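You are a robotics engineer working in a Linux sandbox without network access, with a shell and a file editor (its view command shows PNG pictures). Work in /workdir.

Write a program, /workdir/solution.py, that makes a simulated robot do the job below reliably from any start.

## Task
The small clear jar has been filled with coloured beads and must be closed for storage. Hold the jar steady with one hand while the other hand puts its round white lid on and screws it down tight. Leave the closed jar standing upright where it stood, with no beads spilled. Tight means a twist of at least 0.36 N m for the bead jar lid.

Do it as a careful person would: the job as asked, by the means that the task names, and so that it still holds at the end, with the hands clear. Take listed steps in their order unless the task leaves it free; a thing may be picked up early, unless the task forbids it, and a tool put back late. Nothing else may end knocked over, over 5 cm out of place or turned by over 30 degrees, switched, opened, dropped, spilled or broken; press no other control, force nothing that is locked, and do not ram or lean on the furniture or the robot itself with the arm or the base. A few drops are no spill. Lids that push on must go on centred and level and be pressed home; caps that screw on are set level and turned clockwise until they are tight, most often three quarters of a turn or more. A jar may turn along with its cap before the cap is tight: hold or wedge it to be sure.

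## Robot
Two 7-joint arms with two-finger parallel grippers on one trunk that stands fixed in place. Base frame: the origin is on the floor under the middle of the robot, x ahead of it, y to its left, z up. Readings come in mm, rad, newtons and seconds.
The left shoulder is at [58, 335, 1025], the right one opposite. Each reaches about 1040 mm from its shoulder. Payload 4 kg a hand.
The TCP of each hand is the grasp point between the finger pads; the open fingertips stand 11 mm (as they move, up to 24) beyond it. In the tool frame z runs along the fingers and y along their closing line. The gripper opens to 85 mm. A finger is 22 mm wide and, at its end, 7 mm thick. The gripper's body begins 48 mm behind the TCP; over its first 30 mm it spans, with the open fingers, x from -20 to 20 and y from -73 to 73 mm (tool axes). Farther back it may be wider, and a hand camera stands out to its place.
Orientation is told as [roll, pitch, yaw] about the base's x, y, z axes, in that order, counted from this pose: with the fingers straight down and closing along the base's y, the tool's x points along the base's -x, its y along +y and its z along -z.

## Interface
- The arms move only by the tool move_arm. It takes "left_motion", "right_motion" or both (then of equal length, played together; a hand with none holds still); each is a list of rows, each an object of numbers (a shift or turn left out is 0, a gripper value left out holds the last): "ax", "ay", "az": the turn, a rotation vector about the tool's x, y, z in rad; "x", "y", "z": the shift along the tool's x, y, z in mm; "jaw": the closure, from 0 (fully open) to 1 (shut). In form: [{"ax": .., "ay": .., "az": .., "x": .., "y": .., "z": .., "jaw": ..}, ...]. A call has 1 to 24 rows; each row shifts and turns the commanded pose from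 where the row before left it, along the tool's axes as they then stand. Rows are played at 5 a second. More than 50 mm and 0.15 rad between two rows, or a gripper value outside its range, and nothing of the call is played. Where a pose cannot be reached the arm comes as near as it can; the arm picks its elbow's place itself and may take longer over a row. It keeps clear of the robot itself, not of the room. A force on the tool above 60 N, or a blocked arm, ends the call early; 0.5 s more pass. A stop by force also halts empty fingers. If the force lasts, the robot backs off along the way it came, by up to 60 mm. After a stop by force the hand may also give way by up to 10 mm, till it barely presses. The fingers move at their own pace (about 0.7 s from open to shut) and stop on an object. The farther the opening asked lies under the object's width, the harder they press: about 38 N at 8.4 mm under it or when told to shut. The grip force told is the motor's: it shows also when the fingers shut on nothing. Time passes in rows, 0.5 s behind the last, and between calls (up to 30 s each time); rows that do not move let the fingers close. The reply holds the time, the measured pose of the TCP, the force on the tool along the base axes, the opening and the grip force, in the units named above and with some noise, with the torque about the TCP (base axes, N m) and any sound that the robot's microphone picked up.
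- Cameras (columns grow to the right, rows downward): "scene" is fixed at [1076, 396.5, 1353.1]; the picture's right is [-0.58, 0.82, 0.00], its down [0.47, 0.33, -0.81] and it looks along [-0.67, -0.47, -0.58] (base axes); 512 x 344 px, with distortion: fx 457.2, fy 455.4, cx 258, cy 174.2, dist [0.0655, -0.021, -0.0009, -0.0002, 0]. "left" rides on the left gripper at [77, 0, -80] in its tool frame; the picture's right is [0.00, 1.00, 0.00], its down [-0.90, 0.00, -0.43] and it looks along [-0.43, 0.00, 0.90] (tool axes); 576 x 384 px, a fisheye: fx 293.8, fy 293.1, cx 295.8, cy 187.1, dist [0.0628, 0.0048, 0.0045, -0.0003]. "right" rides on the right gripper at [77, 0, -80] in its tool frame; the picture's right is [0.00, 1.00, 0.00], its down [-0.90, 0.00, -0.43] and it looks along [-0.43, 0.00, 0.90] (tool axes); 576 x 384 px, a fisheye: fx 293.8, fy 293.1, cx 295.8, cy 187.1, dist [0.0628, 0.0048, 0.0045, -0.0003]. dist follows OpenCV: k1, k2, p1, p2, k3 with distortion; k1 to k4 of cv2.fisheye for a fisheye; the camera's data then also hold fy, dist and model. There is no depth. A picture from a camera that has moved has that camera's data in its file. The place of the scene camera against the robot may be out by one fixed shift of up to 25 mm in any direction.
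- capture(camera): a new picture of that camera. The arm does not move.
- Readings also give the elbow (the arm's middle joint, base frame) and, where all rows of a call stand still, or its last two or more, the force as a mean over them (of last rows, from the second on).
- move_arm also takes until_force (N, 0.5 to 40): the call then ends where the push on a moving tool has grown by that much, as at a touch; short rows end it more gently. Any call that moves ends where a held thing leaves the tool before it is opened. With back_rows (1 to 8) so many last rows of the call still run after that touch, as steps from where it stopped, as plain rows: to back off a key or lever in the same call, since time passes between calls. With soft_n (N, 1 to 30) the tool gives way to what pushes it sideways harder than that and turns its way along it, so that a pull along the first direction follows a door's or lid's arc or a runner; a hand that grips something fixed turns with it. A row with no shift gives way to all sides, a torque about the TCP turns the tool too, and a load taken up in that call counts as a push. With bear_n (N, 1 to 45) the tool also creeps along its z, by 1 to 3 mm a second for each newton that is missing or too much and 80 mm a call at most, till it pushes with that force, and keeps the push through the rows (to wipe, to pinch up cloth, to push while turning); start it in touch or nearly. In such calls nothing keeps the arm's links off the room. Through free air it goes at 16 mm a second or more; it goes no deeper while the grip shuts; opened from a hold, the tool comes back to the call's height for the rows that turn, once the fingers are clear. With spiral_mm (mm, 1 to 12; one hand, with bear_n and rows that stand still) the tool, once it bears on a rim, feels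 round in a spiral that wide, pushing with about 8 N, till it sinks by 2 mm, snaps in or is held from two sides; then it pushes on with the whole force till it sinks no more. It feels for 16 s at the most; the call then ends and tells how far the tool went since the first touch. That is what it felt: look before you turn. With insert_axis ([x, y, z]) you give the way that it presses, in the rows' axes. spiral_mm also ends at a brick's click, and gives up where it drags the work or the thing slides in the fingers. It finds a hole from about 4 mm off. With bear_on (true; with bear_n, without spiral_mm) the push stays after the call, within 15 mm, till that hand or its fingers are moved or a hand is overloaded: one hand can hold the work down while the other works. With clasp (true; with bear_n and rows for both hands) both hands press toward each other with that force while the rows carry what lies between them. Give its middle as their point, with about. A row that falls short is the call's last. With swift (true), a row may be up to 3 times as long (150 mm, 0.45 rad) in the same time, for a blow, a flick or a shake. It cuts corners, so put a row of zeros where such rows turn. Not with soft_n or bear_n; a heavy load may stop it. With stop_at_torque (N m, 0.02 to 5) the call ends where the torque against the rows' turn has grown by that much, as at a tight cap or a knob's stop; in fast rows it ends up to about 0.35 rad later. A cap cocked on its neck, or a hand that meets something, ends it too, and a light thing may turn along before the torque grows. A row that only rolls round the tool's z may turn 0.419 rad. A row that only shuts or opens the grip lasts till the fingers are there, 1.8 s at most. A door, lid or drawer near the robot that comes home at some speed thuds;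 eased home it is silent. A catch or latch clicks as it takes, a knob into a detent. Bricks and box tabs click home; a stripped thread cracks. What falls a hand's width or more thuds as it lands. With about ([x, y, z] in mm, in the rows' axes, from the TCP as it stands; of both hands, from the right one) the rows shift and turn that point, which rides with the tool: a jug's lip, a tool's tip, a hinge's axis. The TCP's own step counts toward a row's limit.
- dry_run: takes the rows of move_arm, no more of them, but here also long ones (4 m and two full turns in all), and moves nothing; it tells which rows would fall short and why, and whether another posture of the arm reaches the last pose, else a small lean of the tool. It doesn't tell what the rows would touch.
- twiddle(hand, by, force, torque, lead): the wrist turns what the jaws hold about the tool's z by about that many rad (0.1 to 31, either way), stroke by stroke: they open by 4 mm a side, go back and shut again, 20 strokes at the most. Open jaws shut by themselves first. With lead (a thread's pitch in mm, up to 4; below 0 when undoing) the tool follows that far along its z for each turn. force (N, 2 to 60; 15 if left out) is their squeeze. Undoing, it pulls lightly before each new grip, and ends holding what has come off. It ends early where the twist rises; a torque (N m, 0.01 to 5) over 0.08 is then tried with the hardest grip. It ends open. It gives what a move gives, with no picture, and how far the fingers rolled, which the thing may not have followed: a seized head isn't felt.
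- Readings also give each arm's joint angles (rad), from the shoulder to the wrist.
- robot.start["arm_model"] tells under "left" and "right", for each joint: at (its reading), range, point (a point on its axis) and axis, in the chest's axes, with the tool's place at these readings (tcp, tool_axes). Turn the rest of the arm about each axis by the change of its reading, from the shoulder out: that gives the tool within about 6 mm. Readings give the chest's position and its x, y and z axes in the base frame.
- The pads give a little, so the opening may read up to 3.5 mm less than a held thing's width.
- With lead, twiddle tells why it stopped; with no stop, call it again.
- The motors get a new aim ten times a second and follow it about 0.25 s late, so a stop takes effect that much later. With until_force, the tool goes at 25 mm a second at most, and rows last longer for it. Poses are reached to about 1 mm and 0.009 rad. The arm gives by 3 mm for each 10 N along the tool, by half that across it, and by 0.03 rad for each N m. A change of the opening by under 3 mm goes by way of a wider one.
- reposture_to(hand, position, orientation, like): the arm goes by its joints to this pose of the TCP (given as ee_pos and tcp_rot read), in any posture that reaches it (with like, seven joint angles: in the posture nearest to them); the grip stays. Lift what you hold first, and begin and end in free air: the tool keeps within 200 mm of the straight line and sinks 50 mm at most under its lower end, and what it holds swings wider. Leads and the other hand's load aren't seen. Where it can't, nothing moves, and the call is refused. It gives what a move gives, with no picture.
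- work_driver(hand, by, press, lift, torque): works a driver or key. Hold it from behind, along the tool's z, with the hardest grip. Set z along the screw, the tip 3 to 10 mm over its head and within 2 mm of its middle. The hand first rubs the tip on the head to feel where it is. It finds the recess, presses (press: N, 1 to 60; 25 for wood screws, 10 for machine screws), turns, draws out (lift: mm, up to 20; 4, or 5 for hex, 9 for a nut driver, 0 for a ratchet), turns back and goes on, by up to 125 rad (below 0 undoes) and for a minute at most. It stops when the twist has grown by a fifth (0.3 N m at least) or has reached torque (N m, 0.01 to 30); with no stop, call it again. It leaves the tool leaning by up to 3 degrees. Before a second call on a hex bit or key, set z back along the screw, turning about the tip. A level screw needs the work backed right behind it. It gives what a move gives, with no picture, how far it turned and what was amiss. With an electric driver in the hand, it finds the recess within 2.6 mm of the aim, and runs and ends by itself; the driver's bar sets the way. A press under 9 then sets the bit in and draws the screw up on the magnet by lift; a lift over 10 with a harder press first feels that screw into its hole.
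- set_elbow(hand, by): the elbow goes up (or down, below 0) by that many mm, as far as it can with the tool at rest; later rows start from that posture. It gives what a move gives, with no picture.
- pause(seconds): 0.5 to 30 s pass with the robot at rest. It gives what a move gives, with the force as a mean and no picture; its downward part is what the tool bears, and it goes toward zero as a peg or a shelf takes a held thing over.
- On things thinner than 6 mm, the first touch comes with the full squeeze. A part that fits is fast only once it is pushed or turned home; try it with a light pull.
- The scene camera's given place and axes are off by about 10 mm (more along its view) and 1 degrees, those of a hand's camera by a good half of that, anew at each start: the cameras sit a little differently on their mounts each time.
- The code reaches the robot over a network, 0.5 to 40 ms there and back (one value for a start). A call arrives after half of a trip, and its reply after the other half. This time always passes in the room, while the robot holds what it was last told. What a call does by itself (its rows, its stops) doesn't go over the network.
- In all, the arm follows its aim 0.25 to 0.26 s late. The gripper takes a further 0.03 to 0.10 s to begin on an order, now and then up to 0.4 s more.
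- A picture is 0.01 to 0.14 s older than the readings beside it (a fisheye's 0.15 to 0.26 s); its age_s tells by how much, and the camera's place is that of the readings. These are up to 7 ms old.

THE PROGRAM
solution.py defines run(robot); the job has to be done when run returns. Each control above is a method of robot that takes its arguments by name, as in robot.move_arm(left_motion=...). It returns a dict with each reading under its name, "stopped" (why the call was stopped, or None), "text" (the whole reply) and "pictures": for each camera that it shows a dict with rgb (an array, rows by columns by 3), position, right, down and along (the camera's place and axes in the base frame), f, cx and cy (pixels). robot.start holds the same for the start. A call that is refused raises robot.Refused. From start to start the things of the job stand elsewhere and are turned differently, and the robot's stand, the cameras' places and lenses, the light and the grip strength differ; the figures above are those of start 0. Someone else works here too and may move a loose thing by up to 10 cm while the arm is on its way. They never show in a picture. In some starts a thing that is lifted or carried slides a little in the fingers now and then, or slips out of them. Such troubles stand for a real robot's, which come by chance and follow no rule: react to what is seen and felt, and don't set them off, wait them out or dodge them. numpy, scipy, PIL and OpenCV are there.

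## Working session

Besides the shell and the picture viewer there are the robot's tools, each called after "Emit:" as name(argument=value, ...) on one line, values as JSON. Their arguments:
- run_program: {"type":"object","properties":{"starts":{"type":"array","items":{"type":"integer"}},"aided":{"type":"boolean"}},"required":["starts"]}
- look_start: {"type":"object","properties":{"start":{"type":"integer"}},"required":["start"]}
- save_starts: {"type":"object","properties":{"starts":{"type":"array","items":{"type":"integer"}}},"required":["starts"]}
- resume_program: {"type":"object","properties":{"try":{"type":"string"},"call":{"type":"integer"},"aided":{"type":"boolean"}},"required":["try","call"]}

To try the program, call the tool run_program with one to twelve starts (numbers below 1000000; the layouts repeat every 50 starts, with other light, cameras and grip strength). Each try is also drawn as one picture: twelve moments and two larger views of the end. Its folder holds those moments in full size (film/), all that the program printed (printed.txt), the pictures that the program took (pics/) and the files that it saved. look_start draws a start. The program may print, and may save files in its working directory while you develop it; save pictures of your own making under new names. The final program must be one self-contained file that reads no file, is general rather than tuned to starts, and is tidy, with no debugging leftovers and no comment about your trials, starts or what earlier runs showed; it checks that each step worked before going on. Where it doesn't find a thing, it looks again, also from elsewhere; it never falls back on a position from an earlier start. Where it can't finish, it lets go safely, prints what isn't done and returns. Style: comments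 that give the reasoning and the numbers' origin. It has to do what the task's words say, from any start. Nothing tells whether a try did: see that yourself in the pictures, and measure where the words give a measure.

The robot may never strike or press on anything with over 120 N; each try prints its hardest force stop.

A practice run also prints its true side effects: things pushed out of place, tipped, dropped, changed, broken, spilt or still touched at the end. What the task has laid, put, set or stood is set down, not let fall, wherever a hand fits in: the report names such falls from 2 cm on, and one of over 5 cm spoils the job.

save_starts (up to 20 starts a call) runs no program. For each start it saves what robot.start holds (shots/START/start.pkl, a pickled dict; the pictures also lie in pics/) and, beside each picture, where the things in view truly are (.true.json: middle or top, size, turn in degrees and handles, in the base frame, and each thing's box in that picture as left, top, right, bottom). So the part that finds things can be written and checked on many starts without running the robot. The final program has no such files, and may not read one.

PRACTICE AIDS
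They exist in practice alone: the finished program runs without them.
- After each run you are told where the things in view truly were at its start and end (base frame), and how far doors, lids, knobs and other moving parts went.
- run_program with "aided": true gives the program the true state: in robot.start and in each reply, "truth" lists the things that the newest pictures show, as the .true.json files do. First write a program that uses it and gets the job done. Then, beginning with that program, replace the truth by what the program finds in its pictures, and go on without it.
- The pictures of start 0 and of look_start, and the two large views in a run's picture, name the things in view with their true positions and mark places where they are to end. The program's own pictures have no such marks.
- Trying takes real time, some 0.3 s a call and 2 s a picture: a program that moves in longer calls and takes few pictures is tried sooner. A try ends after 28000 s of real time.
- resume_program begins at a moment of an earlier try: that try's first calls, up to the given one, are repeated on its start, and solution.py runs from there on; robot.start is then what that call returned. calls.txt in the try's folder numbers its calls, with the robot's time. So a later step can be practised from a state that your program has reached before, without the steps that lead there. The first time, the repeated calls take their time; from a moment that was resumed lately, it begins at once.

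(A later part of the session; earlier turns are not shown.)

Emit:
run_program(starts=[152,153,117], aided=true)

```text
start 152: the program ran to its end; ended at 504 s after 284 calls; force stops 0; side effects: none; picture: runs/025_start152/film.png
truly, at the start (base frame, mm): bead jar middle [932.0, 249.0, 828.0], turned 141.0 degrees
truly, at the end (base frame, mm): bead jar middle [934.0, 249.0, 828.0], turned 141.0 degrees; bead jar lid middle [934.0, 249.0, 854.0], turned 27.0 degrees
truly, parts that move: stamping press lid turns from 0 (shut) to 181 (open) degrees: 181 at the start, 181 to 181 on the way, 181 at the end
cwd /workdir/runs/025_start152 fault flip
Setback: the lid had fallen upside down
Setback: the lid had fallen upside down
The lid is tight: 0.57 N m after 267 degrees.
Done: the closed jar stands in its place.
calls 284 t 503.7

start 153: the program ran to its end; ended at 461 s after 264 calls; force stops 0; side effects: none; picture: runs/025_start153/film.png
truly, at the start (base frame, mm): bead jar middle [714.0, 228.0, 828.0], turned -107.0 degrees; bead jar lid middle [770.0, -90.0, 805.0], turned -90.0 degrees
truly, at the end (base frame, mm): bead jar middle [714.0, 228.0, 828.0], turned -111.0 degrees; bead jar lid middle [714.0, 228.0, 854.0], turned 27.0 degrees; grey ink pad lid middle [929.0, -122.0, 820.0], turned 2.0 degrees; grey ink pad middle [929.0, -122.0, 814.0], turned 2.0 degrees
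truly, parts that move: stamping press lid turns from 0 (shut) to 181 (open) degrees: 181 at the start, 181 to 181 on the way, 181 at the end
cwd /workdir/runs/025_start153 fault flip
Setback: the lid had fallen upside down
Setback: the lid had fallen upside down
The lid is tight: 0.60 N m after 269 degrees.
Done: the closed jar stands in its place.
calls 264 t 460.6

start 117: the program ran to its end; ended at 266 s after 191 calls; force stops 0; side effects: none; picture: runs/025_start117/film.png
truly, at the start (base frame, mm): bead jar middle [858.0, 208.0, 828.0], turned 37.0 degrees
truly, at the end (base frame, mm): bead jar middle [860.0, 208.0, 828.0], turned -28.0 degrees; bead jar lid middle [860.0, 208.0, 854.0], turned -47.0 degrees
truly, parts that move: stamping press lid turns from 0 (shut) to 181 (open) degrees: 181 at the start, 181 to 181 on the way, 181 at the end
cwd /workdir/runs/025_start117 fault spin
The lid is tight: 0.55 N m after 343 degrees.
Done: the closed jar stands in its place.
calls 191 t 266.4
```

```bash
cd /workdir; awk '/turn_lid_over|pass_over|go<go/{p=1} 1' runs/025_start153/trace.txt | sed -n '/^4[0-9] shot right/,/^## Setback/p' | grep -v "  err \|  fit\|>>" | tail -n 24 | cut -c1-200; grep -A14 -m1 "^## Setback" runs/025_start153/trace.txt | grep -v "  err " | cut -c1-170
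```

```text
40 shot right jar[714.0, 228.0, 828.0] y-107.0 t0 lid[769.0, -89.0, 806.0] y-90.0 t0
41 t 66.0 l 2 p [713.7, 235.2, 826.0] F [0.3, 0.0, -0.6] T [-0.03, 0.03, 0.01] w 66.0 0.0 j [-0.3  0.1  1.9 -0.9]  
42 t 67.8 l 6 p [712.8, 234.7, 913.5] F [-0.4, 0.0, -0.3] T [0.0, 0.0, 0.01] w 66.0 0.1 j [-0.3  0.1  1.9 -1. ]  
43 t 71.3 l 13 p [640.0, 361.3, 1060.5] F [0.0, -0.2, -0.9] T [-0.05, 0.02, 0.04] w 66.0 0.2 j [ 0.5  0.8  2.3 -2.3]  
44 t 72.6 l 2 p [640.1, 361.3, 1060.4] F [0.3, 0.0, 0.3] T [0.01, 0.0, -0.02] w 85.4 0.1 j [ 0.5  0.8  2.3 -2.3]  
45 t 80.6 reposture left [639.9, 359.9, 1060.5] [-0.002, 0.789, -3.14] [-0.161, 0.218, -0.093, 1.878, -0.129, 0.264, 0.187] None
46 t 83.5 r 12 p [764.6, -94.5, 984.5] F [0.4, -0.5, -0.2] T [0.02, -0.03, 0.03] w 49.4 32.3 j [ 0.4  0.5  1.9 -1.7]  
47 t 86.9 l 14 p [650.5, 65.9, 960.5] F [-0.1, -0.2, 0.7] T [0.01, 0.01, 0.01] w 85.4 0.0 j [-0.5 -0.9  0.6  0.7]  
47 t 86.9 r 14 p [715.1, -4.8, 978.6] F [-0.6, 0.4, 0.0] T [0.04, 0.02, -0.01] w 49.4 31.5 j [ 0.6  0.5  1.9 -1.8]  
48 t 88.3 l 2 p [650.4, 65.9, 960.5] F [-1.1, -0.1, -0.9] T [-0.04, -0.04, 0.0] w 61.8 0.0 j [-0.5 -0.9  0.6  0.7]  
49 t 90.8 l 10 p [707.3, 10.9, 959.6] F [0.3, 0.3, -0.3] T [0.01, -0.01, -0.03] w 61.8 0.1 j [-0.3 -1.   0.6  0.6]  
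50 t 92.2 l 2 p [707.5, 11.9, 959.6] F [1.8, 2.6, -0.1] T [-0.04, -0.13, 0.1] w 48.7 31.7 j [-0.3 -1.   0.6  0.6]  
51 t 93.3 r 2 p [714.6, -4.5, 978.8] F [-0.1, 0.0, 0.5] T [-0.01, 0.0, -0.01] w 60.3 0.0 j [ 0.6  0.5  1.9 -1.8]  
52 t 95.8 r 10 p [648.0, -67.9, 1070.8] F [0.1, 0.4, 0.8] T [-0.01, 0.03, -0.01] w 60.3 0.0 j [ 0.7  0.6  2.1 -1.9]  
53 t 99.2 l 14 p [707.1, 11.5, 960.7] F [-0.9, -0.3, 0.1] T [-0.01, -0.01, 0.01] w 48.7 31.6 j [-0.  -0.4  0.6  1.7]  
54 t 102.5 l 14 p [707.0, 10.8, 958.7] F [-0.4, -0.4, 0.5] T [0.01, 0.04, 0.0] w 48.7 31.8 j [0.4 0.2 0.5 2.9]  
55 t 106.1 r 15 p [715.0, -4.6, 978.6] F [0.5, 0.1, 0.7] T [-0.02, 0.01, 0.03] w 60.3 0.0 j [ 0.6  0.5  1.9 -1.8]  
56 t 107.7 r 2 p [715.1, -5.1, 978.8] F [-0.3, -1.2, -0.6] T [0.09, 0.19, 0.19] w 49.3 31.5 j [ 0.6  0.5  1.9 -1.8]  
57 t 108.8 l 2 p [707.1, 11.2, 958.6] F [-0.8, 0.2, -0.6] T [-0.01, -0.01, 0.02] w 60.9 0.1 j [0.4 0.2 0.5 2.9]  
58 t 111.4 l 10 p [649.4, 66.9, 959.5] F [0.3, -0.7, 0.2] T [0.02, 0.01, -0.02] w 60.9 0.0 j [0.4 0.3 0.6 2.8]  
59 t 113.1 r 6 p [764.5, -96.1, 983.1] F [-0.2, 0.0, 0.6] T [0.04, 0.02, -0.03] w 49.3 31.5 j [ 0.4  0.5  1.9 -1.7]  
60 t 121.5 reposture left [640.1, 360.0, 1060.5] [-0.007, 0.787, 3.133] [-0.14, 0.218, -0.065, 1.878, -0.168, 0.265, 0.232] None
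## Setback: the lid had fallen upside down
## Setback: the lid had fallen upside down
61 t 126.8 r 24 p [766.1, -94.1, 946.5] F [0.1, -0.3, -0.2] T [0.02, 0.02, 0.01] w 49.3 31.3 j [ 0.3  0.4  1.9 -1.6]  
62 t 132.2 r 24 p [764.8, -94.3, 908.6] F [1.1, 0.5, -0.8] T [-0.05, -0.01, 0.01] w 49.3 32.0 j [ 0.3  0.4  1.8 -1.5]  
63 t 137.5 r 24 p [765.2, -94.1, 871.4] F [-0.4, -0.4, 0.3] T [0.0, -0.01, 0.0] w 49.3 31.6 j [ 0.3  0.4  1.7 -1.4]  
64 t 142.8 r 24 p [764.5, -95.0, 834.5] F [-0.1, 0.0, -0.4] T [0.01, 0.0, -0.01] w 49.3 31.9 j [ 0.3  0.3  1.7 -1.3]  
65 t 145.1 r 24 p [765.1, -94.8, 826.5] F [-0.9, -0.1, 0.5] T [0.02, -0.09, 0.01] w 49.3 31.7 j [ 0.3  0.3  1.6 -1.3] stopped in row 8 (right hand): TOUCH 
66 t 146.2 r 2 p [765.1, -94.8, 826.4] F [0.2, 0.1, 0.0] T [-0.01, -0.01, -0.01] w 66.0 0.1 j [ 0.3  0.3  1.6 -1.3]  
67 t 147.9 r 6 p [764.5, -94.0, 910.6] F [-0.4, -0.8, 0.4] T [-0.05, -0.01, -0.01] w 66.0 0.1 j [ 0.3  0.4  1.8 -1.5]  
68 t 150.6 r 10 p [639.2, -359.4, 1060.6] F [0.3, 0.8, -0.2] T [0.01, 0.01, -0.03] w 66.0 0.0 j [ 0.6  0.9  2.2 -2.3]  
69 t 151.8 r 2 p [639.3, -359.3, 1060.7] F [1.1, 0.0, 0.3] T [0.01, -0.01, -0.01] w 85.1 0.0 j [ 0.6  0.9  2.2 -2.3]  
```

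View /workdir/runs/025_start153/film.png

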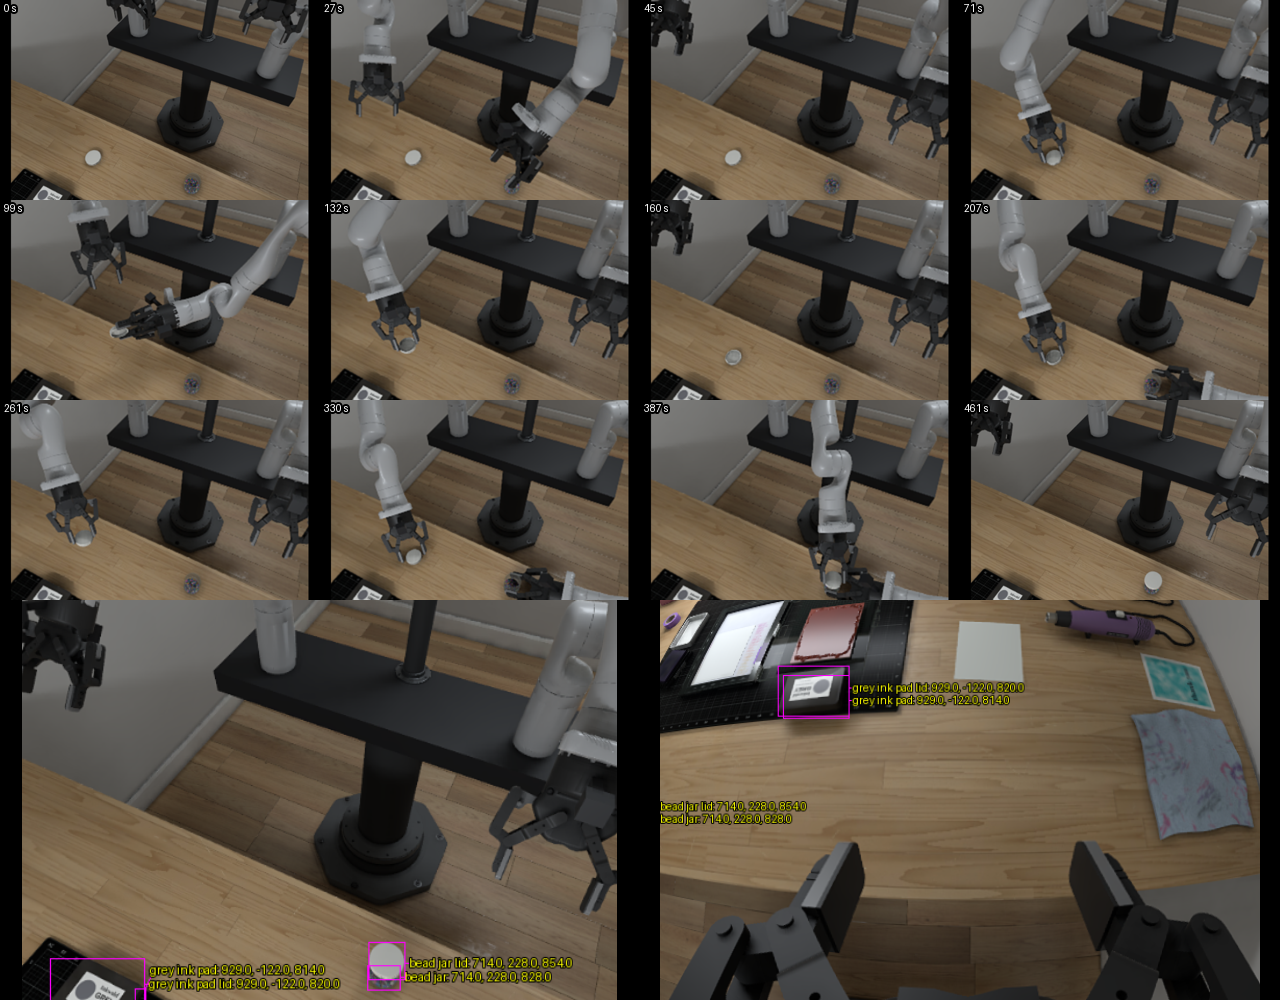

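```bash
cd /workdir; wc -l dev/main.py; sed -n 1,330p dev/main.py
```

```text
1007 dev/main.py
"""Close the bead jar: the left hand holds it while the right hand sets its lid on and screws it tight.

1. Both hand cameras are calibrated on the desk's wood grain, and the jar and the lid are found.
2. If the two hands cannot work round the jar where it stands, it is first brought to a better spot.
3. The left hand holds the jar; the right hand fetches the lid, seats it and screws it down in strokes.
4. A jar that was moved is put back, and the hands withdraw.

Every step is checked. After a setback the hands let go, look again and carry on from what they see.
Lengths are in mm, angles in degrees, forces in N and twists in N m, all in the base frame.
"""
import itertools
from functools import partial

import cv2
import numpy as np
from scipy.optimize import least_squares
from scipy.spatial.transform import Rotation

UP = np.array([0.0, 0.0, 1.0])
HANDS = ("left", "right")

# The things, by their measured sizes.
LID_R, LID_H = 24.5, 11.0
TOP_R = 24.0                   # the lid's flat top, inside its rounded edge
JAR_R, JAR_H = 24.0, 56.0
BEADS_R, BEADS_Z = 22.0, 10.0  # the layer of beads, the only part of the clear jar that shows well
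TOP_ON_RIM = JAR_H + LID_H     # height of the lid's top while it lies on the rim,
TOP_SEATED = TOP_ON_RIM - 4.5  # once it has dropped over the neck,
TOP_TIGHT = TOP_SEATED - 3.0   # and after the
FULL_TURN = 270.0              # three quarters of a turn that close it
SINKING = (TOP_SEATED - TOP_TIGHT) / FULL_TURN
TWIST_NEEDED = 0.36            # the task's measure of tight
TWIST_NOISE = 0.02             # of the mean of both wrists' readings
TWIST_AIM = 0.56               # half as much again as is needed

# The robot.
SHOULDERS = {"left": np.array([58.0, 335.0, 1025.0]), "right": np.array([58.0, -335.0, 1025.0])}
WRIST = 309.5       # from the wrist's centre to the TCP
REACH = 715.0       # from the shoulder to the wrist's centre: 735 stretched, less a margin
FULL_OPENING = 85.0
POINTING_DOWN = np.diag([-1.0, 1.0, -1.0])    # the tool's axes when its orientation reads zero
FINGER_CORNER = np.array([-11.0, 0.0, 21.3])  # lowest point of a leaning finger when 49 mm open
HAND_BOXES = np.array([                # least and greatest x, y, z in the tool's frame
    [[-11, -43, -20], [11, 43, 22]],   # fingers, 70 mm open
    [[-20, -73, -110], [20, 73, -20]],  # linkage
    [[37, -20, -100], [97, 20, -60]],  # camera
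    [[-47, -47, -310], [75, 47, -110]],  # body and wrist
], float)

# The grips. The work is too far off for a hand that points straight down, so both lean outward.
JAR_TILT = 72.0      # the flattest that keeps the wrist 20 mm over the desk
LID_TILT = 45.0      # puts the hand's camera straight over the lid
HOLD_HEIGHT = 23.0   # low on the jar, clear of the other hand's fingers
CARRY_HEIGHT = 32.0  # under a screwed-on lid, with the fingertips over one that lies on the desk
APART = 108.0        # least angle between the hands' headings that leaves 25 mm between them
STROKE = 40.0
HOVER = 80.0         # over a grip, the fingers then clear the closed jar by 20 mm
HAND_OVER_X, HAND_OVER_HEIGHT = 720.0, 160.0  # between the arms, with room for a hand's camera underneath
SKIM = 8.0           # things are carried this low, so that a jar which slips out stays upright

# The first guess of the desk's height, and the part of its plane that the hands can reach.
DESK_GUESS = 800.0
AREA = (540.0, 1100.0, -460.0, 460.0)
MAP_STEP, SPOT_STEP = 2.0, 1.5  # cells of the map of clutter, and of the search for the things
CLUTTER_H = 30.0  # taken as the height of whatever is not bare desk; the things nearby are lower

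# Poses of the right hand as (position, heading, tilt, roll); the left hand mirrors them.
REST = ((640, -360, 1060), 0, 45, 0)
REST_JOINTS = [0.0, 0.3, 0.0, 1.9, 0.0, 0.2, 0.0]  # rad; elbow up, and every rolling joint in mid-range
LOOKOUTS = (((640, -200, 1020), 15, 50, 0), ((730, -170, 940), 60, 45, 0), ((760, -200, 930), 15, 25, 0),
            ((740, -220, 940), -25, 45, 0), ((730, -200, 930), 15, 65, 25), ((740, -200, 950), 25, 50, -25))


class Setback(Exception):
    """A step did not work out; the message says what was seen or felt."""


# ---------------------------------------------------------------- geometry

def ramp(x, zero, one):
    """0 at x = zero, 1 at x = one, level beyond both."""
    return np.clip((x - zero) / (one - zero), 0.0, 1.0)


def flat(vector):
    """Length of a vector's level part."""
    return np.hypot(vector[..., 0], vector[..., 1])


def lean(normal):
    """Angle of a unit vector from the vertical."""
    return np.degrees(np.arcsin(min(flat(normal), 1.0)))


def orient(heading, tilt, roll=0.0):
    """Tool axes (as columns) for fingers that lean by tilt from straight down, with the camera above."""
    return Rotation.from_euler("ZYZ", [heading, 180.0 - tilt, 180.0 + roll], degrees=True).as_matrix()


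def mirrored(hand, pose):
    """A pose of the tables above, for either hand."""
    (x, y, z), heading, tilt, roll = pose
    side = 1 if hand == "right" else -1
    return np.array([x, side * y, z], float), orient(side * heading, tilt, side * roll)


def raised(pose, height):
    return pose[0] + UP * height, pose[1]


def between(start, end, share):
    """The pose that lies that share of the way from start to end."""
    turn = Rotation.from_matrix(start[1].T @ end[1]).as_rotvec()
    return start[0] + share * (end[0] - start[0]), start[1] @ Rotation.from_rotvec(share * turn).as_matrix()


def jar_grip(foot, heading, height):
    """Pose with the jar between the pads, its axis 10 mm beyond the TCP so that the palm is clear."""
    axes = orient(heading, JAR_TILT)
    return foot + UP * height - 10.0 * axes[:, 2], axes


def lid_grip(top, heading, tilt=LID_TILT):
    """Pose with the fingers' corners at the lid's middle, 2 mm over its lower edge: off the desk or jar."""
    axes = orient(heading, tilt)
    return top - UP * (LID_H - 2.0) - axes @ FINGER_CORNER, axes


def plane_grid(area, z, step):
    """Points of a level grid over area = (x0, x1, y0, y1); rows run along x."""
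    x, y = np.meshgrid(np.arange(area[0], area[1], step), np.arange(area[2], area[3], step), indexing="ij")
    return np.stack([x, y, np.full(x.shape, z)], -1)


def ring_mean(image, inner, outer):
    """Mean of the image over a ring (radii in cells) round every cell."""
    k = np.arange(-int(outer), int(outer) + 1)
    radius = np.hypot(k[:, None], k[None])
    kernel = ((radius >= inner) & (radius <= outer)).astype(np.float32)
    return cv2.filter2D(image.astype(np.float32), -1, kernel / kernel.sum(), borderType=cv2.BORDER_CONSTANT)


# ---------------------------------------------------------------- seeing

class Mount:
    """Place and axes of a hand's camera in the tool's frame."""

    def __init__(self, picture, pose):
        tcp, axes = pose
        camera = np.array([picture["right"], picture["down"], picture["along"]]).T
        self.place = axes.T @ (np.array(picture["position"]) - tcp)
        self.axes = Rotation.from_matrix(axes.T @ camera).as_matrix()


class View:
    """A picture of a hand's camera, with maps (0 to 1) of what each pixel may show."""

    def __init__(self, picture, pose, mount):
        (self.tcp, self.tool), self.mount = pose, mount
        self.focal = np.array([picture["f"], picture["fy"]])
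        self.middle = np.array([picture["cx"], picture["cy"]])
        self.lens = np.r_[np.array(picture["dist"])[::-1], 1.0]
        self.rgb = np.asarray(picture["rgb"], np.float32)
        # Logarithms of colours against the desk's own are free of exposure and colour cast, and their
        # differences are free of shade. Wood has cool = 0 and anything grey or white about 0.4; tint is
        # 0 for all of those, so that only the beads' greens and pinks stand out in it.
        colour = np.log(cv2.GaussianBlur(self.rgb, (0, 0), 0.7) + 8)
        red, green, blue = np.moveaxis(colour - self.desk_colour(colour), -1, 0)
        cool = blue - red
        tint = green - (red + blue) / 2 + 0.09 * cool
        lit = ramp(green, -1.4, -1.0)  # the colour of darker pixels is mostly noise
        self.bare = ramp(abs(cool), 0.25, 0.15) * ramp(abs(tint), 0.1, 0.06) * lit
        self.white = ramp(cool, 0.15, 0.3) * ramp(abs(tint), 0.08, 0.04) * ramp(green, -0.45, -0.15)
        self.green, self.pink = ramp(tint, 0.02, 0.07) * lit, ramp(-tint, 0.03, 0.09) * lit
        self.lid_cues = np.dstack([np.exp(blue), 2 * cool])  # one or both drop across the lid's edge

    @property
    def eye(self):
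        return self.tcp + self.tool @ self.mount.place

    @property
    def axes(self):
        return self.tool @ self.mount.axes

    def sample(self, image, points, outside=0.0):
        """Values of one of this view's maps at a 2D array of points, by OpenCV's fisheye model."""
        ray = (points - self.eye) @ self.axes
        radius = np.maximum(flat(ray), 1e-9)
        angle = np.arctan2(radius, ray[..., 2])
        scale = angle * np.polyval(self.lens, angle ** 2) / radius
        pixel = (ray[..., :2] * scale[..., None] * self.focal + self.middle).astype(np.float32)
        return cv2.remap(image, pixel, None, cv2.INTER_LINEAR, borderValue=(outside,) * 3)

    def desk_colour(self, colour):
        """The commonest colour of the work area that is not near black."""
        seen = self.sample(colour, plane_grid(AREA, DESK_GUESS, 4.0), np.nan).reshape(-1, 3)
        seen = seen[seen[:, 1] > 3.9]
        key = np.c_[(seen[:, 0] - seen[:, 2]) / 0.06, seen[:, 1] / 0.1]
        counts, *edges = np.histogram2d(*key.T, bins=(np.arange(-10, 35), np.arange(35, 58)))
        peak = np.unravel_index(cv2.GaussianBlur(counts, (0, 0), 1.0).argmax(), counts.shape)
        mode = np.array([edges[0][peak[0]], edges[1][peak[1]]]) + 0.5
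        return np.median(seen[np.linalg.norm(key - mode, axis=1) < 2.5], axis=0)


def grain_features(view):
    """SIFT features of the bare desk, from the view redrawn as seen from above at 1 mm a cell."""
    grid = plane_grid(AREA, DESK_GUESS, 1.0)
    grey = view.sample(np.log(view.rgb.mean(2) + 20), grid, 4.5)
    detail = cv2.GaussianBlur(grey, (0, 0), 0.8) - cv2.GaussianBlur(grey, (0, 0), 8)
    detail /= np.sqrt(cv2.GaussianBlur(detail ** 2, (0, 0), 12)) + 0.005
    image = np.clip(128 + 45 * detail, 0, 255).astype(np.uint8)
    usable = cv2.GaussianBlur(view.sample(view.bare, grid), (0, 0), 4) > 0.9
    usable &= np.linalg.norm(grid - view.eye, axis=2) < 2 * (view.eye[2] - DESK_GUESS)  # not too slanted
    sift = cv2.SIFT_create(2500, edgeThreshold=15)
    found = sorted({(*k.pt, k.size, k.octave) for k in sift.detect(image, usable.astype(np.uint8))})
    # All redrawings lie the same way round, so the features need no direction of their own.
    keys, looks = sift.compute(image, [cv2.KeyPoint(u, v, size, 0, 0, octave) for u, v, size, octave in found])
    return grid[0, 0] + np.array([[k.pt[1], k.pt[0], 0.0] for k in keys]).reshape(-1, 3), looks


def match_grain(views):
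    """Features that two views share: the views' indices, and the rays in the camera's own axes."""
    features = [grain_features(view) for view in views]
    pairs, rays = [], []
    for pair in itertools.combinations(range(len(views)), 2):
        (p, p_looks), (q, q_looks) = (features[i] for i in pair)
        if min(len(p), len(q)) < 2:
            continue
        near = (flat(p[:, None] - q[None]) < 45).astype(np.uint8)  # what a misplaced camera can explain
        for best in cv2.BFMatcher().knnMatch(p_looks, q_looks, 2, mask=near):
            if len(best) == 2 and best[0].distance < 0.7 * best[1].distance:
                ends = p[best[0].queryIdx], q[best[0].trainIdx]
                pairs.append(pair)
                rays.append([(end - views[i].eye) @ views[i].axes for i, end in zip(pair, ends)])
    return np.array(pairs), np.array(rays)


def calibrate(views):
    """Correct one camera's mount until its views agree; return the desk's height and points on it.

    The mount as given is off by some 6 mm, while the lid has to meet the neck within 1.2 mm.
    """
    mount = views[0].mount
    pairs, rays = match_grain(views)
    if len(pairs) < 100:
        raise Setback("the desk shows too little grain to calibrate a camera on")
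    tcps, tools = np.array([v.tcp for v in views])[pairs], np.array([v.tool for v in views])[pairs]

    def unpack(x):
        return mount.place + x[:3], mount.axes @ Rotation.from_rotvec(x[3:6] / 100).as_matrix(), DESK_GUESS + x[6]

    def hits(x):
        place, axes, desk = unpack(x)
        eyes, ways = tcps + tools @ place, np.einsum("npij,npj->npi", tools, rays @ axes.T)
        return (eyes + ways * (desk - eyes[..., 2:]) / ways[..., 2:])[..., :2]

    def misfit(x):
        return np.diff(hits(x), axis=1)[:, 0] @ weights

    # Features are placed better across the grain than along it, so the weights follow their scatter.
    x, weights, keep = np.zeros(7), np.eye(2) / 3, np.ones(len(pairs), bool)
    for _ in range(5):
        x = least_squares(lambda x: np.r_[misfit(x)[keep].ravel(), x / 10], x, loss="cauchy").x
        keep = flat(misfit(x)) < 3
        weights = weights @ np.linalg.cholesky(np.linalg.inv(np.cov(misfit(x)[keep].T)))
    points = hits(x)[keep].mean(1)
    mount.place, mount.axes, desk = unpack(x)
    return desk, points


def like_beads(view, desk):
    """Map of how much each place shows a disc of green and pink specks; 1 is enough to be sure."""
    grid, radius = plane_grid(AREA, desk.height + BEADS_Z, SPOT_STEP), BEADS_R / SPOT_STEP
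    green, pink = view.sample(view.green, grid), view.sample(view.pink, grid)
    greens, pinks = ring_mean(green, 0, radius), ring_mean(pink, 0, radius)
    score = greens + pinks - ring_mean(green + pink, radius + 2, radius + 8)
    return score * ramp(np.minimum(greens, pinks), 0.0, 0.04) / 0.2  # beads give 0.3 to 0.7, other things under 0.1


def like_lid(view, desk, top):
    """Map of how much each place shows a white disc whose top is that high; 1 is enough to be sure."""
    grid, radius = plane_grid(AREA, desk.height + top - LID_H / 2, SPOT_STEP), LID_R / SPOT_STEP
    white, maybe_white = (view.sample(view.white, grid, unseen) for unseen in (0.0, 1.0))
    score = ring_mean(white, 0, radius - 0.7) - 1.5 * ring_mean(maybe_white, radius + 2.7, radius + 8)
    return np.maximum(score, 0.0) / 0.7  # the lid gives 0.85 to 1, labels up to 0.55


def best_place(view, desk, likeness, expected=None):
    """(Sureness, foot) of a map's best place on the desk with bare wood beside it, unlike those on the mat."""
    grid = plane_grid(AREA, desk.height, SPOT_STEP)
    wood = ring_mean(view.sample(view.bare, grid), 30 / SPOT_STEP, 42 / SPOT_STEP)
    likeness = likeness * ramp(wood, 0.05, 0.25) * (grid[..., 0] > desk.front)
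    if expected is not None:  # nothing else counts then, and a fifth less is enough
        likeness = likeness * (flat(grid - expected) < 40) / 0.8
    best = np.unravel_index(likeness.argmax(), likeness.shape)
    return likeness[best], grid[best]


def fit_beads(view, foot):
    """Refine the jar's foot by fitting a disc to its beads."""
    grid = plane_grid((foot[0] - 36, foot[0] + 36, foot[1] - 36, foot[1] + 36), foot[2] + BEADS_Z, 0.4)
    beads = cv2.GaussianBlur(view.sample(view.green + view.pink, grid), (0, 0), 1.0)
    # Closing by 5 mm fills in the single beads that are neither green nor pink.
    beads = cv2.morphologyEx(beads, cv2.MORPH_CLOSE, cv2.getStructuringElement(cv2.MORPH_ELLIPSE, (13, 13)))

    def misfit(x):
        return (ramp(flat(grid[..., :2] - x[:2]), x[2] + 1.5, x[2] - 1.5) - beads).ravel()

    return np.r_[least_squares(misfit, [foot[0], foot[1], BEADS_R]).x[:2], foot[2]]


def spokes_round(normal, count):
    """Unit vectors all round a normal, at right angles to it."""
    first = np.cross(normal, [1.0, 0.0, 0.0])
    turns = np.linspace(0, 2 * np.pi, count, endpoint=False)[:, None] * normal
    return Rotation.from_rotvec(turns).apply(first / np.linalg.norm(first))


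def search_lid(views, top, normal, tool):
    """Rough middle and normal of a lid that may have slid along the pads or swung between them.

    The best guess has the clearest edge all round. A fit alone can settle on the lid's lower edge.
    """
    slides = np.arange(-9.0, 9.1, 1.5)
    tops = top + np.array(list(itertools.product(slides, (-1.5, 0.0, 1.5), slides))) @ tool.T
    guesses = []
    for swing in np.radians(np.arange(-21, 22, 3)):
        swung = Rotation.from_rotvec(swing * tool[:, 1]).apply(normal)
        spokes, score = spokes_round(swung, 36), 0.0
        for view in views:
```

```bash
cd /workdir; sed -n 330,680p dev/main.py
```

```text
        for view in views:
            inside, outside = (view.sample(view.lid_cues, tops[:, None] + spokes * radius, np.nan)
                               for radius in (TOP_R - 1.2, TOP_R + 1.2))
            score += np.tanh(np.nan_to_num(inside - outside).max(2) / 0.3).mean(1)
        guesses.append((score.max(), tops[score.argmax()], swung))
    return max(guesses, key=lambda guess: guess[0])[1:]


def fit_lid(view, top, normal=UP, freedom=2, reaches=(7.0, 4.0, 2.0, 1.2)):
    """Fit the edge of the lid's top, searching ever closer round it.

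    With a freedom of 2 the top only shifts in its own plane, with 3 it may also rise, and with 5 also
    lean. Returns its middle, its normal and the share of the edge that fits.
    """
    for reach in reaches:
        spokes, radii = spokes_round(normal, 72), TOP_R + np.arange(-reach, reach + 0.01, 0.1)
        frame = np.vstack([spokes_round(normal, 4)[:2], normal])
        cues = view.sample(view.lid_cues, top + spokes[:, None] * radii[:, None], np.nan)
        drop = np.nan_to_num(-np.gradient(cv2.GaussianBlur(cues, (9, 1), 2.0), axis=1)).max(2)
        rays = top + spokes * radii[drop.argmax(1), None] - view.eye

        def unpack(x):
            x = np.r_[x, np.zeros(5 - len(x))]
            tipped = normal + x[3:] @ frame[:2] / TOP_R
            return top + x[:3] @ frame, tipped / np.linalg.norm(tipped)

        def misfit(x):
            middle, axis = unpack(x)
            hits = view.eye + rays * ((middle - view.eye) @ axis / (rays @ axis))[:, None]
            return np.linalg.norm(hits - middle, axis=1) - TOP_R

        x = least_squares(misfit, np.zeros(freedom), loss="cauchy", f_scale=reach / 6).x
        share = (abs(misfit(x)) < 0.8).mean()
        top, normal = unpack(x)
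    return top, normal, share


def is_hollow(view, top):
    """Whether the lid shows its open side: a rim 1.3 to 1.6 times as bright as the shade inside it."""
    rim, inside = view.sample(view.rgb, top + spokes_round(UP, 72) * [[[TOP_R - 1]], [[TOP_R - 4]]]).sum(2)
    return np.median(rim / inside) > 1.12  # its top gives 0.9


# ---------------------------------------------------------------- planning

# Points on and in the hand's boxes, 15 mm apart at the most.
HAND_POINTS = np.vstack([
    list(itertools.product(*(np.linspace(a, b, int((b - a) / 15) + 2) for a, b in box.T))) for box in HAND_BOXES])


def spare_reach(hand, *poses):
    """How much farther the arm could stretch at the farthest of these poses."""
    return min(REACH - np.linalg.norm(tcp - WRIST * axes[:, 2] - SHOULDERS[hand]) for tcp, axes in poses)


def hand_points(pose):
    return pose[0] + HAND_POINTS @ pose[1].T


def gap_between_hands(one, other):
    points = ((hand_points(one) - other[0]) @ other[1])[:, None]
    return np.linalg.norm(points - np.clip(points, HAND_BOXES[:, 0], HAND_BOXES[:, 1]), axis=2).min()


class Desk:
    """The desk's height, its extent and where it is bare, and the choice of grips that follows."""

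    def __init__(self, height, points):
        self.height = height
        self.grid = plane_grid(AREA, height, MAP_STEP)
        # The floor is wooden too, so only matched grain proves that there is desk; strays are dropped.
        counts = np.zeros(self.grid.shape[:2], np.float32)
        np.add.at(counts, self.cells(points), 1)
        points = points[cv2.boxFilter(counts, -1, (21, 21), normalize=False)[self.cells(points)] >= 10]
        self.outline = cv2.convexHull(points.astype(np.float32))
        self.front = points[:, 0].min()
        self.bare = self.grid[..., 0] < self.front
        self.room = None  # distance to the nearest clutter
        self.wary = True

    def cells(self, points):
        index = np.rint((points[..., :2] - self.grid[0, 0, :2]) / MAP_STEP).astype(int)
        return tuple(np.moveaxis(np.clip(index, 0, np.array(self.grid.shape[:2]) - 1), -1, 0))

    def mark_bare(self, mask):
        self.bare |= mask
        self.room = cv2.distanceTransform(self.bare.astype(np.uint8), cv2.DIST_L2, 5) * MAP_STEP

    def note_view(self, view):
        """A place is bare once any view has shown wood there."""
        self.mark_bare(cv2.GaussianBlur(view.sample(view.bare, self.grid), (0, 0), 1.5) > 0.7)

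    def note_thing(self, foot):
        """The jar and the lid are no clutter: they are allowed for one by one."""
        self.mark_bare(flat(self.grid - foot) < 40)

    def hand_fits(self, pose):
        """Whether the hand keeps 8 mm from the clutter; it comes straight down, so its way does too."""
        points = hand_points(pose)
        return not self.wary or (self.room[self.cells(points[points[:, 2] < self.height + CLUTTER_H])] > 8).all()

    def hurdle(self, source, target, lid):
        """Height of what lies in the jar's straight way; a way that leads off from the lid is free."""
        way = np.linspace(source, target, 30)
        if self.room[self.cells(way)].min() < JAR_R + 4:
            return CLUTTER_H
        if lid is not None and flat(way - lid).min() < min(JAR_R + LID_R + 12, flat(source - lid) - 3):
            return LID_H
        return 0.0

    def screwing_plan(self, jar, lid):
        """Headings to hold the jar, start a stroke and pick the lid (with its tilt), or None."""
        choices = []
        for hold, extra in itertools.product(np.arange(-100.0, -34.0, 5.0), (0.0, 6.0, 12.0)):
            start = hold + APART + extra + STROKE
            holder = jar_grip(jar, hold, HOLD_HEIGHT)
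            first, last = (lid_grip(jar + UP * TOP_SEATED, h) for h in (start, start - STROKE))
            spare = min(spare_reach("left", holder), spare_reach("right", first, raised(first, 30), last))
            if spare > 0:
                choices.append((min(spare, 30.0) + extra / 2 - abs(hold + 65) / 10, hold, start))
        for _, hold, start in sorted(choices, reverse=True)[:12]:
            holder = jar_grip(jar, hold, HOLD_HEIGHT)
            if self.hand_fits(holder):
                pick = (start, LID_TILT) if lid is None else self.picking_plan(jar, lid, holder, start)
                if pick:
                    return hold, start, *pick
        return None

    def picking_plan(self, jar, lid, holder, start):
        """Heading and tilt to fetch the lid past the held jar, or None; a lid far off needs more tilt."""
        headings = sorted(np.arange(-20.0, 101.0, 10.0), key=lambda h: abs(h - start + 20))
        for tilt, heading in itertools.product((LID_TILT, LID_TILT + 13), headings):
            grip = lid_grip(lid + UP * LID_H, heading, tilt)
            if spare_reach("right", grip, raised(grip, HOVER)) < 0 or not self.hand_fits(grip):
                continue
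            points = hand_points(grip)
            if flat(points[points[:, 2] < jar[2] + JAR_H + 10] - jar).min() < JAR_R + 10:
                continue
            lifted, over_jar = raised(grip, JAR_H + 10), lid_grip(jar + UP * (TOP_ON_RIM + 10), start, tilt)
            way = [grip, raised(grip, HOVER)] + [between(lifted, over_jar, s) for s in np.linspace(0, 0.8, 5)]
            if all(gap_between_hands(pose, holder) > 15 for pose in way):
                return heading, tilt
        return None

    def carrying_plan(self, source, target):
        """Hand and heading to carry the jar without turning it, or None."""
        choices = []
        for hand, heading in itertools.product(HANDS, np.arange(-70.0, 71.0, 10.0)):
            grips = [jar_grip(foot, heading, CARRY_HEIGHT) for foot in (source, target)]
            spare = spare_reach(hand, *grips)
            outward = source - SHOULDERS[hand]
            bend = abs(heading - np.degrees(np.arctan2(outward[1], outward[0])))
            if spare > 0 and bend < 60:
                choices.append((min(spare, 40.0) - bend / 5, hand, heading, grips))
        for _, hand, heading, grips in sorted(choices, key=lambda choice: -choice[0]):
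            if all(self.hand_fits(between(*grips, s)) for s in np.linspace(0, 1, 4)):
                return hand, heading
        return None

    def work_spot(self, jar, lid):
        """The nearest bare spot well in from the edge where the job can be done, best with a free way there."""
        spots = [spot for spot in plane_grid(AREA, self.height, 20.0).reshape(-1, 3)
                 if cv2.pointPolygonTest(self.outline, tuple(spot[:2]), True) > 35
                 and self.room[self.cells(spot)] > 60 and (lid is None or flat(spot - lid) > 130)]
        for spot in sorted(spots, key=lambda spot: flat(spot - jar) + 20 * self.hurdle(jar, spot, lid)):
            # The plan must also hold if the jar lands a little aside.
            shifts = (0, 0, 0), (8, 0, 0), (0, 8, 0), (0, -8, 0)
            if self.carrying_plan(jar, spot) and all(self.screwing_plan(spot + shift, lid) for shift in shifts):
                return spot
        self.wary = False  # flat things count as clutter too; from now on the hands' light touch has to do
        raise Setback("there is no spot on the desk where both hands can work on the jar")


# ---------------------------------------------------------------- moving

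class Arms:
    """Moves to poses in the base frame, where the robot takes steps from its last commanded pose."""

    def __init__(self, robot):
        self.robot, self.reading = robot, robot.start
        self.aim = {hand: self.pose(hand) for hand in HANDS}
        self.mounts = {}

    def pose(self, hand):
        turn = Rotation.from_euler("xyz", self.reading[hand + "_tcp_rot"]).as_matrix()
        return np.array(self.reading[hand + "_ee_pos"], float), turn @ POINTING_DOWN

    def height(self, hand):
        return self.reading[hand + "_ee_pos"][2]

    def force(self, hand):
        return np.array(self.reading[hand + "_ft_force"], float)

    def twist(self, hand, axis):
        """Torque on the hand about the vertical through a point."""
        lever = self.pose(hand)[0] - axis
        return self.reading[hand + "_wrist_torque"][2] + np.cross(lever, self.force(hand))[2] / 1000

    def holds(self, hand):
        """Whether the fingers press on something as wide as the jar or lid (it reads up to 3.5 less)."""
        return 43 < self.reading[hand + "_width"] < 52 and self.reading[hand + "_finger_force"] > 8

    def send(self, motions, **options):
        """Play rows for one or both hands, with one still row to settle; returns why it stopped early."""
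        count, text = max(len(rows) for rows in motions.values()) + 1, ""
        for first in range(0, count, 24):
            part = {hand + "_motion": (rows + [{"x": 0.0}] * (count - len(rows)))[first:first + 24]
                    for hand, rows in motions.items()}
            self.reading = self.robot.move_arm(**part, **options)
            text += self.reading["text"]
            if self.reading["stopped"]:
                break
        for hand in HANDS:  # a hand that was stopped or fell short goes on from where it is
            if self.reading["stopped"] or f"{hand} hand out of reach" in text:
                self.aim[hand] = self.pose(hand)
        return self.reading["stopped"]

    def rows_to(self, hand, goal, step):
        """Rows for a straight way to the goal, under the limits of 50 mm and 0.15 rad a row."""
        start = self.aim[hand]
        turn = Rotation.from_matrix(start[1].T @ goal[1]).as_rotvec()
        count = int(max(np.linalg.norm(goal[0] - start[0]) / step, np.linalg.norm(turn) / 0.13)) + 1
        self.aim[hand] = goal
        return [dict(zip(("x", "y", "z", "ax", "ay", "az"),
                         (np.r_[(goal[0] - start[0]) @ between(start, goal, i / count)[1], turn] / count).tolist()))
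                for i in range(count)]

    def push(self, hand, goal):
        """A short move of a hand that is in touch, and so may not quite arrive."""
        stopped = self.send({hand: self.rows_to(hand, goal, 5.0)})
        if stopped:
            raise Setback(f"the {hand} hand was stopped: {stopped}")

    def go(self, step=40.0, **goals):
        """Move the hands (left=, right=) through free air and check that they arrived."""
        for _ in range(2):
            stopped = self.send({hand: self.rows_to(hand, goal, step) for hand, goal in goals.items()})
            if stopped:
                raise Setback(f"a move was stopped: {stopped}")
            # A long move may land 5 mm off, which the next one makes good by itself. More than twice that
            # means that the commanded pose has shifted, as it does when a joint meets its limit.
            goals = {hand: goal for hand, goal in goals.items() if np.linalg.norm(self.pose(hand)[0] - goal[0]) > 10}
            if not goals:
                return
            self.aim.update({hand: self.pose(hand) for hand in goals})
        raise Setback("a hand does not reach its pose")

    def feel(self, hand, rise, force, step):
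        """Move straight up or down until a touch of that force; returns whether it stopped early."""
        tcp, axes = self.aim[hand]
        stopped = self.send({hand: self.rows_to(hand, (tcp + UP * rise, axes), step)}, until_force=force)
        if stopped and "as much as was asked" in stopped:
            # The commanded pose then stays near its line. An offset from that is part scatter, part lasting.
            self.aim[hand] = tcp + (self.pose(hand)[0] - tcp) * [0.6, 0.6, 1.0], axes
        return bool(stopped)

    def set_down(self, hand, depth):
        """Lower a held thing until it bears, about that far down; returns whether it was felt to."""
        ground = self.height(hand) - depth
        if not self.feel(hand, -depth - 6, 3.0, 1.5):
            return False
        if self.height(hand) > ground + 3:  # either the thing has slid down in the fingers, or that was a jolt
            self.feel(hand, ground - 6 - self.height(hand), 6.0, 1.5)
        return self.holds(hand)

    def open(self, hand, width):
        self.send({hand: [{"jaw": 1 - width / FULL_OPENING}]})

    def shut(self, hand):
        self.send({hand: [{"jaw": 1.0}]})
        return self.holds(hand)

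    def pass_over(self, giver, taker):
        if not self.shut(taker):
            raise Setback(f"the {taker} hand has no hold on what the {giver} hand offers")
        self.open(giver, 60.0)

    def look(self, hand):
        picture = self.robot.capture(camera=hand)["pictures"][hand]
        if hand not in self.mounts:
            self.mounts[hand] = Mount(picture, self.pose(hand))
        return View(picture, self.pose(hand), self.mounts[hand])

    def settle(self, hand):
        """Go to the rest by the joints, in a posture that leaves all of them room for the work."""
        tcp, axes = mirrored(hand, REST)
        angles = Rotation.from_matrix(axes @ POINTING_DOWN).as_euler("xyz")
        for _ in range(4):
            try:
                self.reading = self.robot.reposture_to(hand=hand, position=tcp.tolist(), orientation=angles.tolist(),
                                                       like=REST_JOINTS)
                self.aim[hand] = self.pose(hand)
                return
            except self.robot.Refused:  # the robot found no way; it may from a little nearer
                self.go(**{hand: between(self.aim[hand], (tcp, axes), 0.25)})

    def both_to(self, pose):
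        self.go(**{hand: mirrored(hand, pose) for hand in HANDS})


# ---------------------------------------------------------------- the job

class Job:
    def __init__(self, robot):
        self.arms = Arms(robot)
        self.mishaps = Setback, robot.Refused
        self.desk = None
        self.home = None         # where the jar stood when it was first gripped
        self.over_work = None    # the right hand's pose over the place where the jar was last held
        self.lid_place = None    # the grip that the lid was fetched with
        self.lid_in_grip = None  # the lid's top in the tool's frame when it was gripped
        self.range_error = None  # of the right camera's distance to the lid, in the tool's frame
        self.capped = False      # the lid is on the jar,
        self.turned = 0.0        # has been screwed this far
        self.tight = False       # and is tight

    # ---- finding the things

    def survey(self):
        """Calibrate both cameras from the lookouts and map the desk."""
        for hand in HANDS:
            self.arms.settle(hand)
        views = {hand: [] for hand in HANDS}
        for pose in LOOKOUTS:
            self.arms.both_to(pose)
            for hand in HANDS:
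                views[hand].append(self.arms.look(hand))
        heights, points = zip(*(calibrate(views[hand]) for hand in HANDS))
        self.desk = Desk(np.mean(heights), np.vstack(points))
        for view in views["left"] + views["right"]:
            self.desk.note_view(view)

    def see(self, view, thing, expected=None):
        """(Sureness, foot) of the "jar" or the "lid" in a view."""
        desk = self.desk
        if thing == "jar" and not self.capped:
            sure, foot = best_place(view, desk, like_beads(view, desk), expected)
            return sure, fit_beads(view, foot) if sure >= 1 else foot
        top = TOP_TIGHT if self.tight else TOP_SEATED if self.capped else LID_H
        likeness = like_lid(view, desk, top)
        if self.capped:  # from above the lid hides the beads, and at a slant it may blend with white things
            likeness = (likeness + like_beads(view, desk)) / 1.2  # a label at that height can give 1.1
        sure, foot = best_place(view, desk, likeness, expected)
        return sure, fit_lid(view, foot + UP * top)[0] - UP * top if sure >= 1 else foot

    def find(self):
        """Look from one lookout after another; returns the jar's foot, and the lid's if it is off."""
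        best = {thing: (0.0, None) for thing in (["jar"] if self.capped else ["jar", "lid"])}
        for pose in LOOKOUTS:
            self.arms.both_to(pose)
            for hand in HANDS:
```

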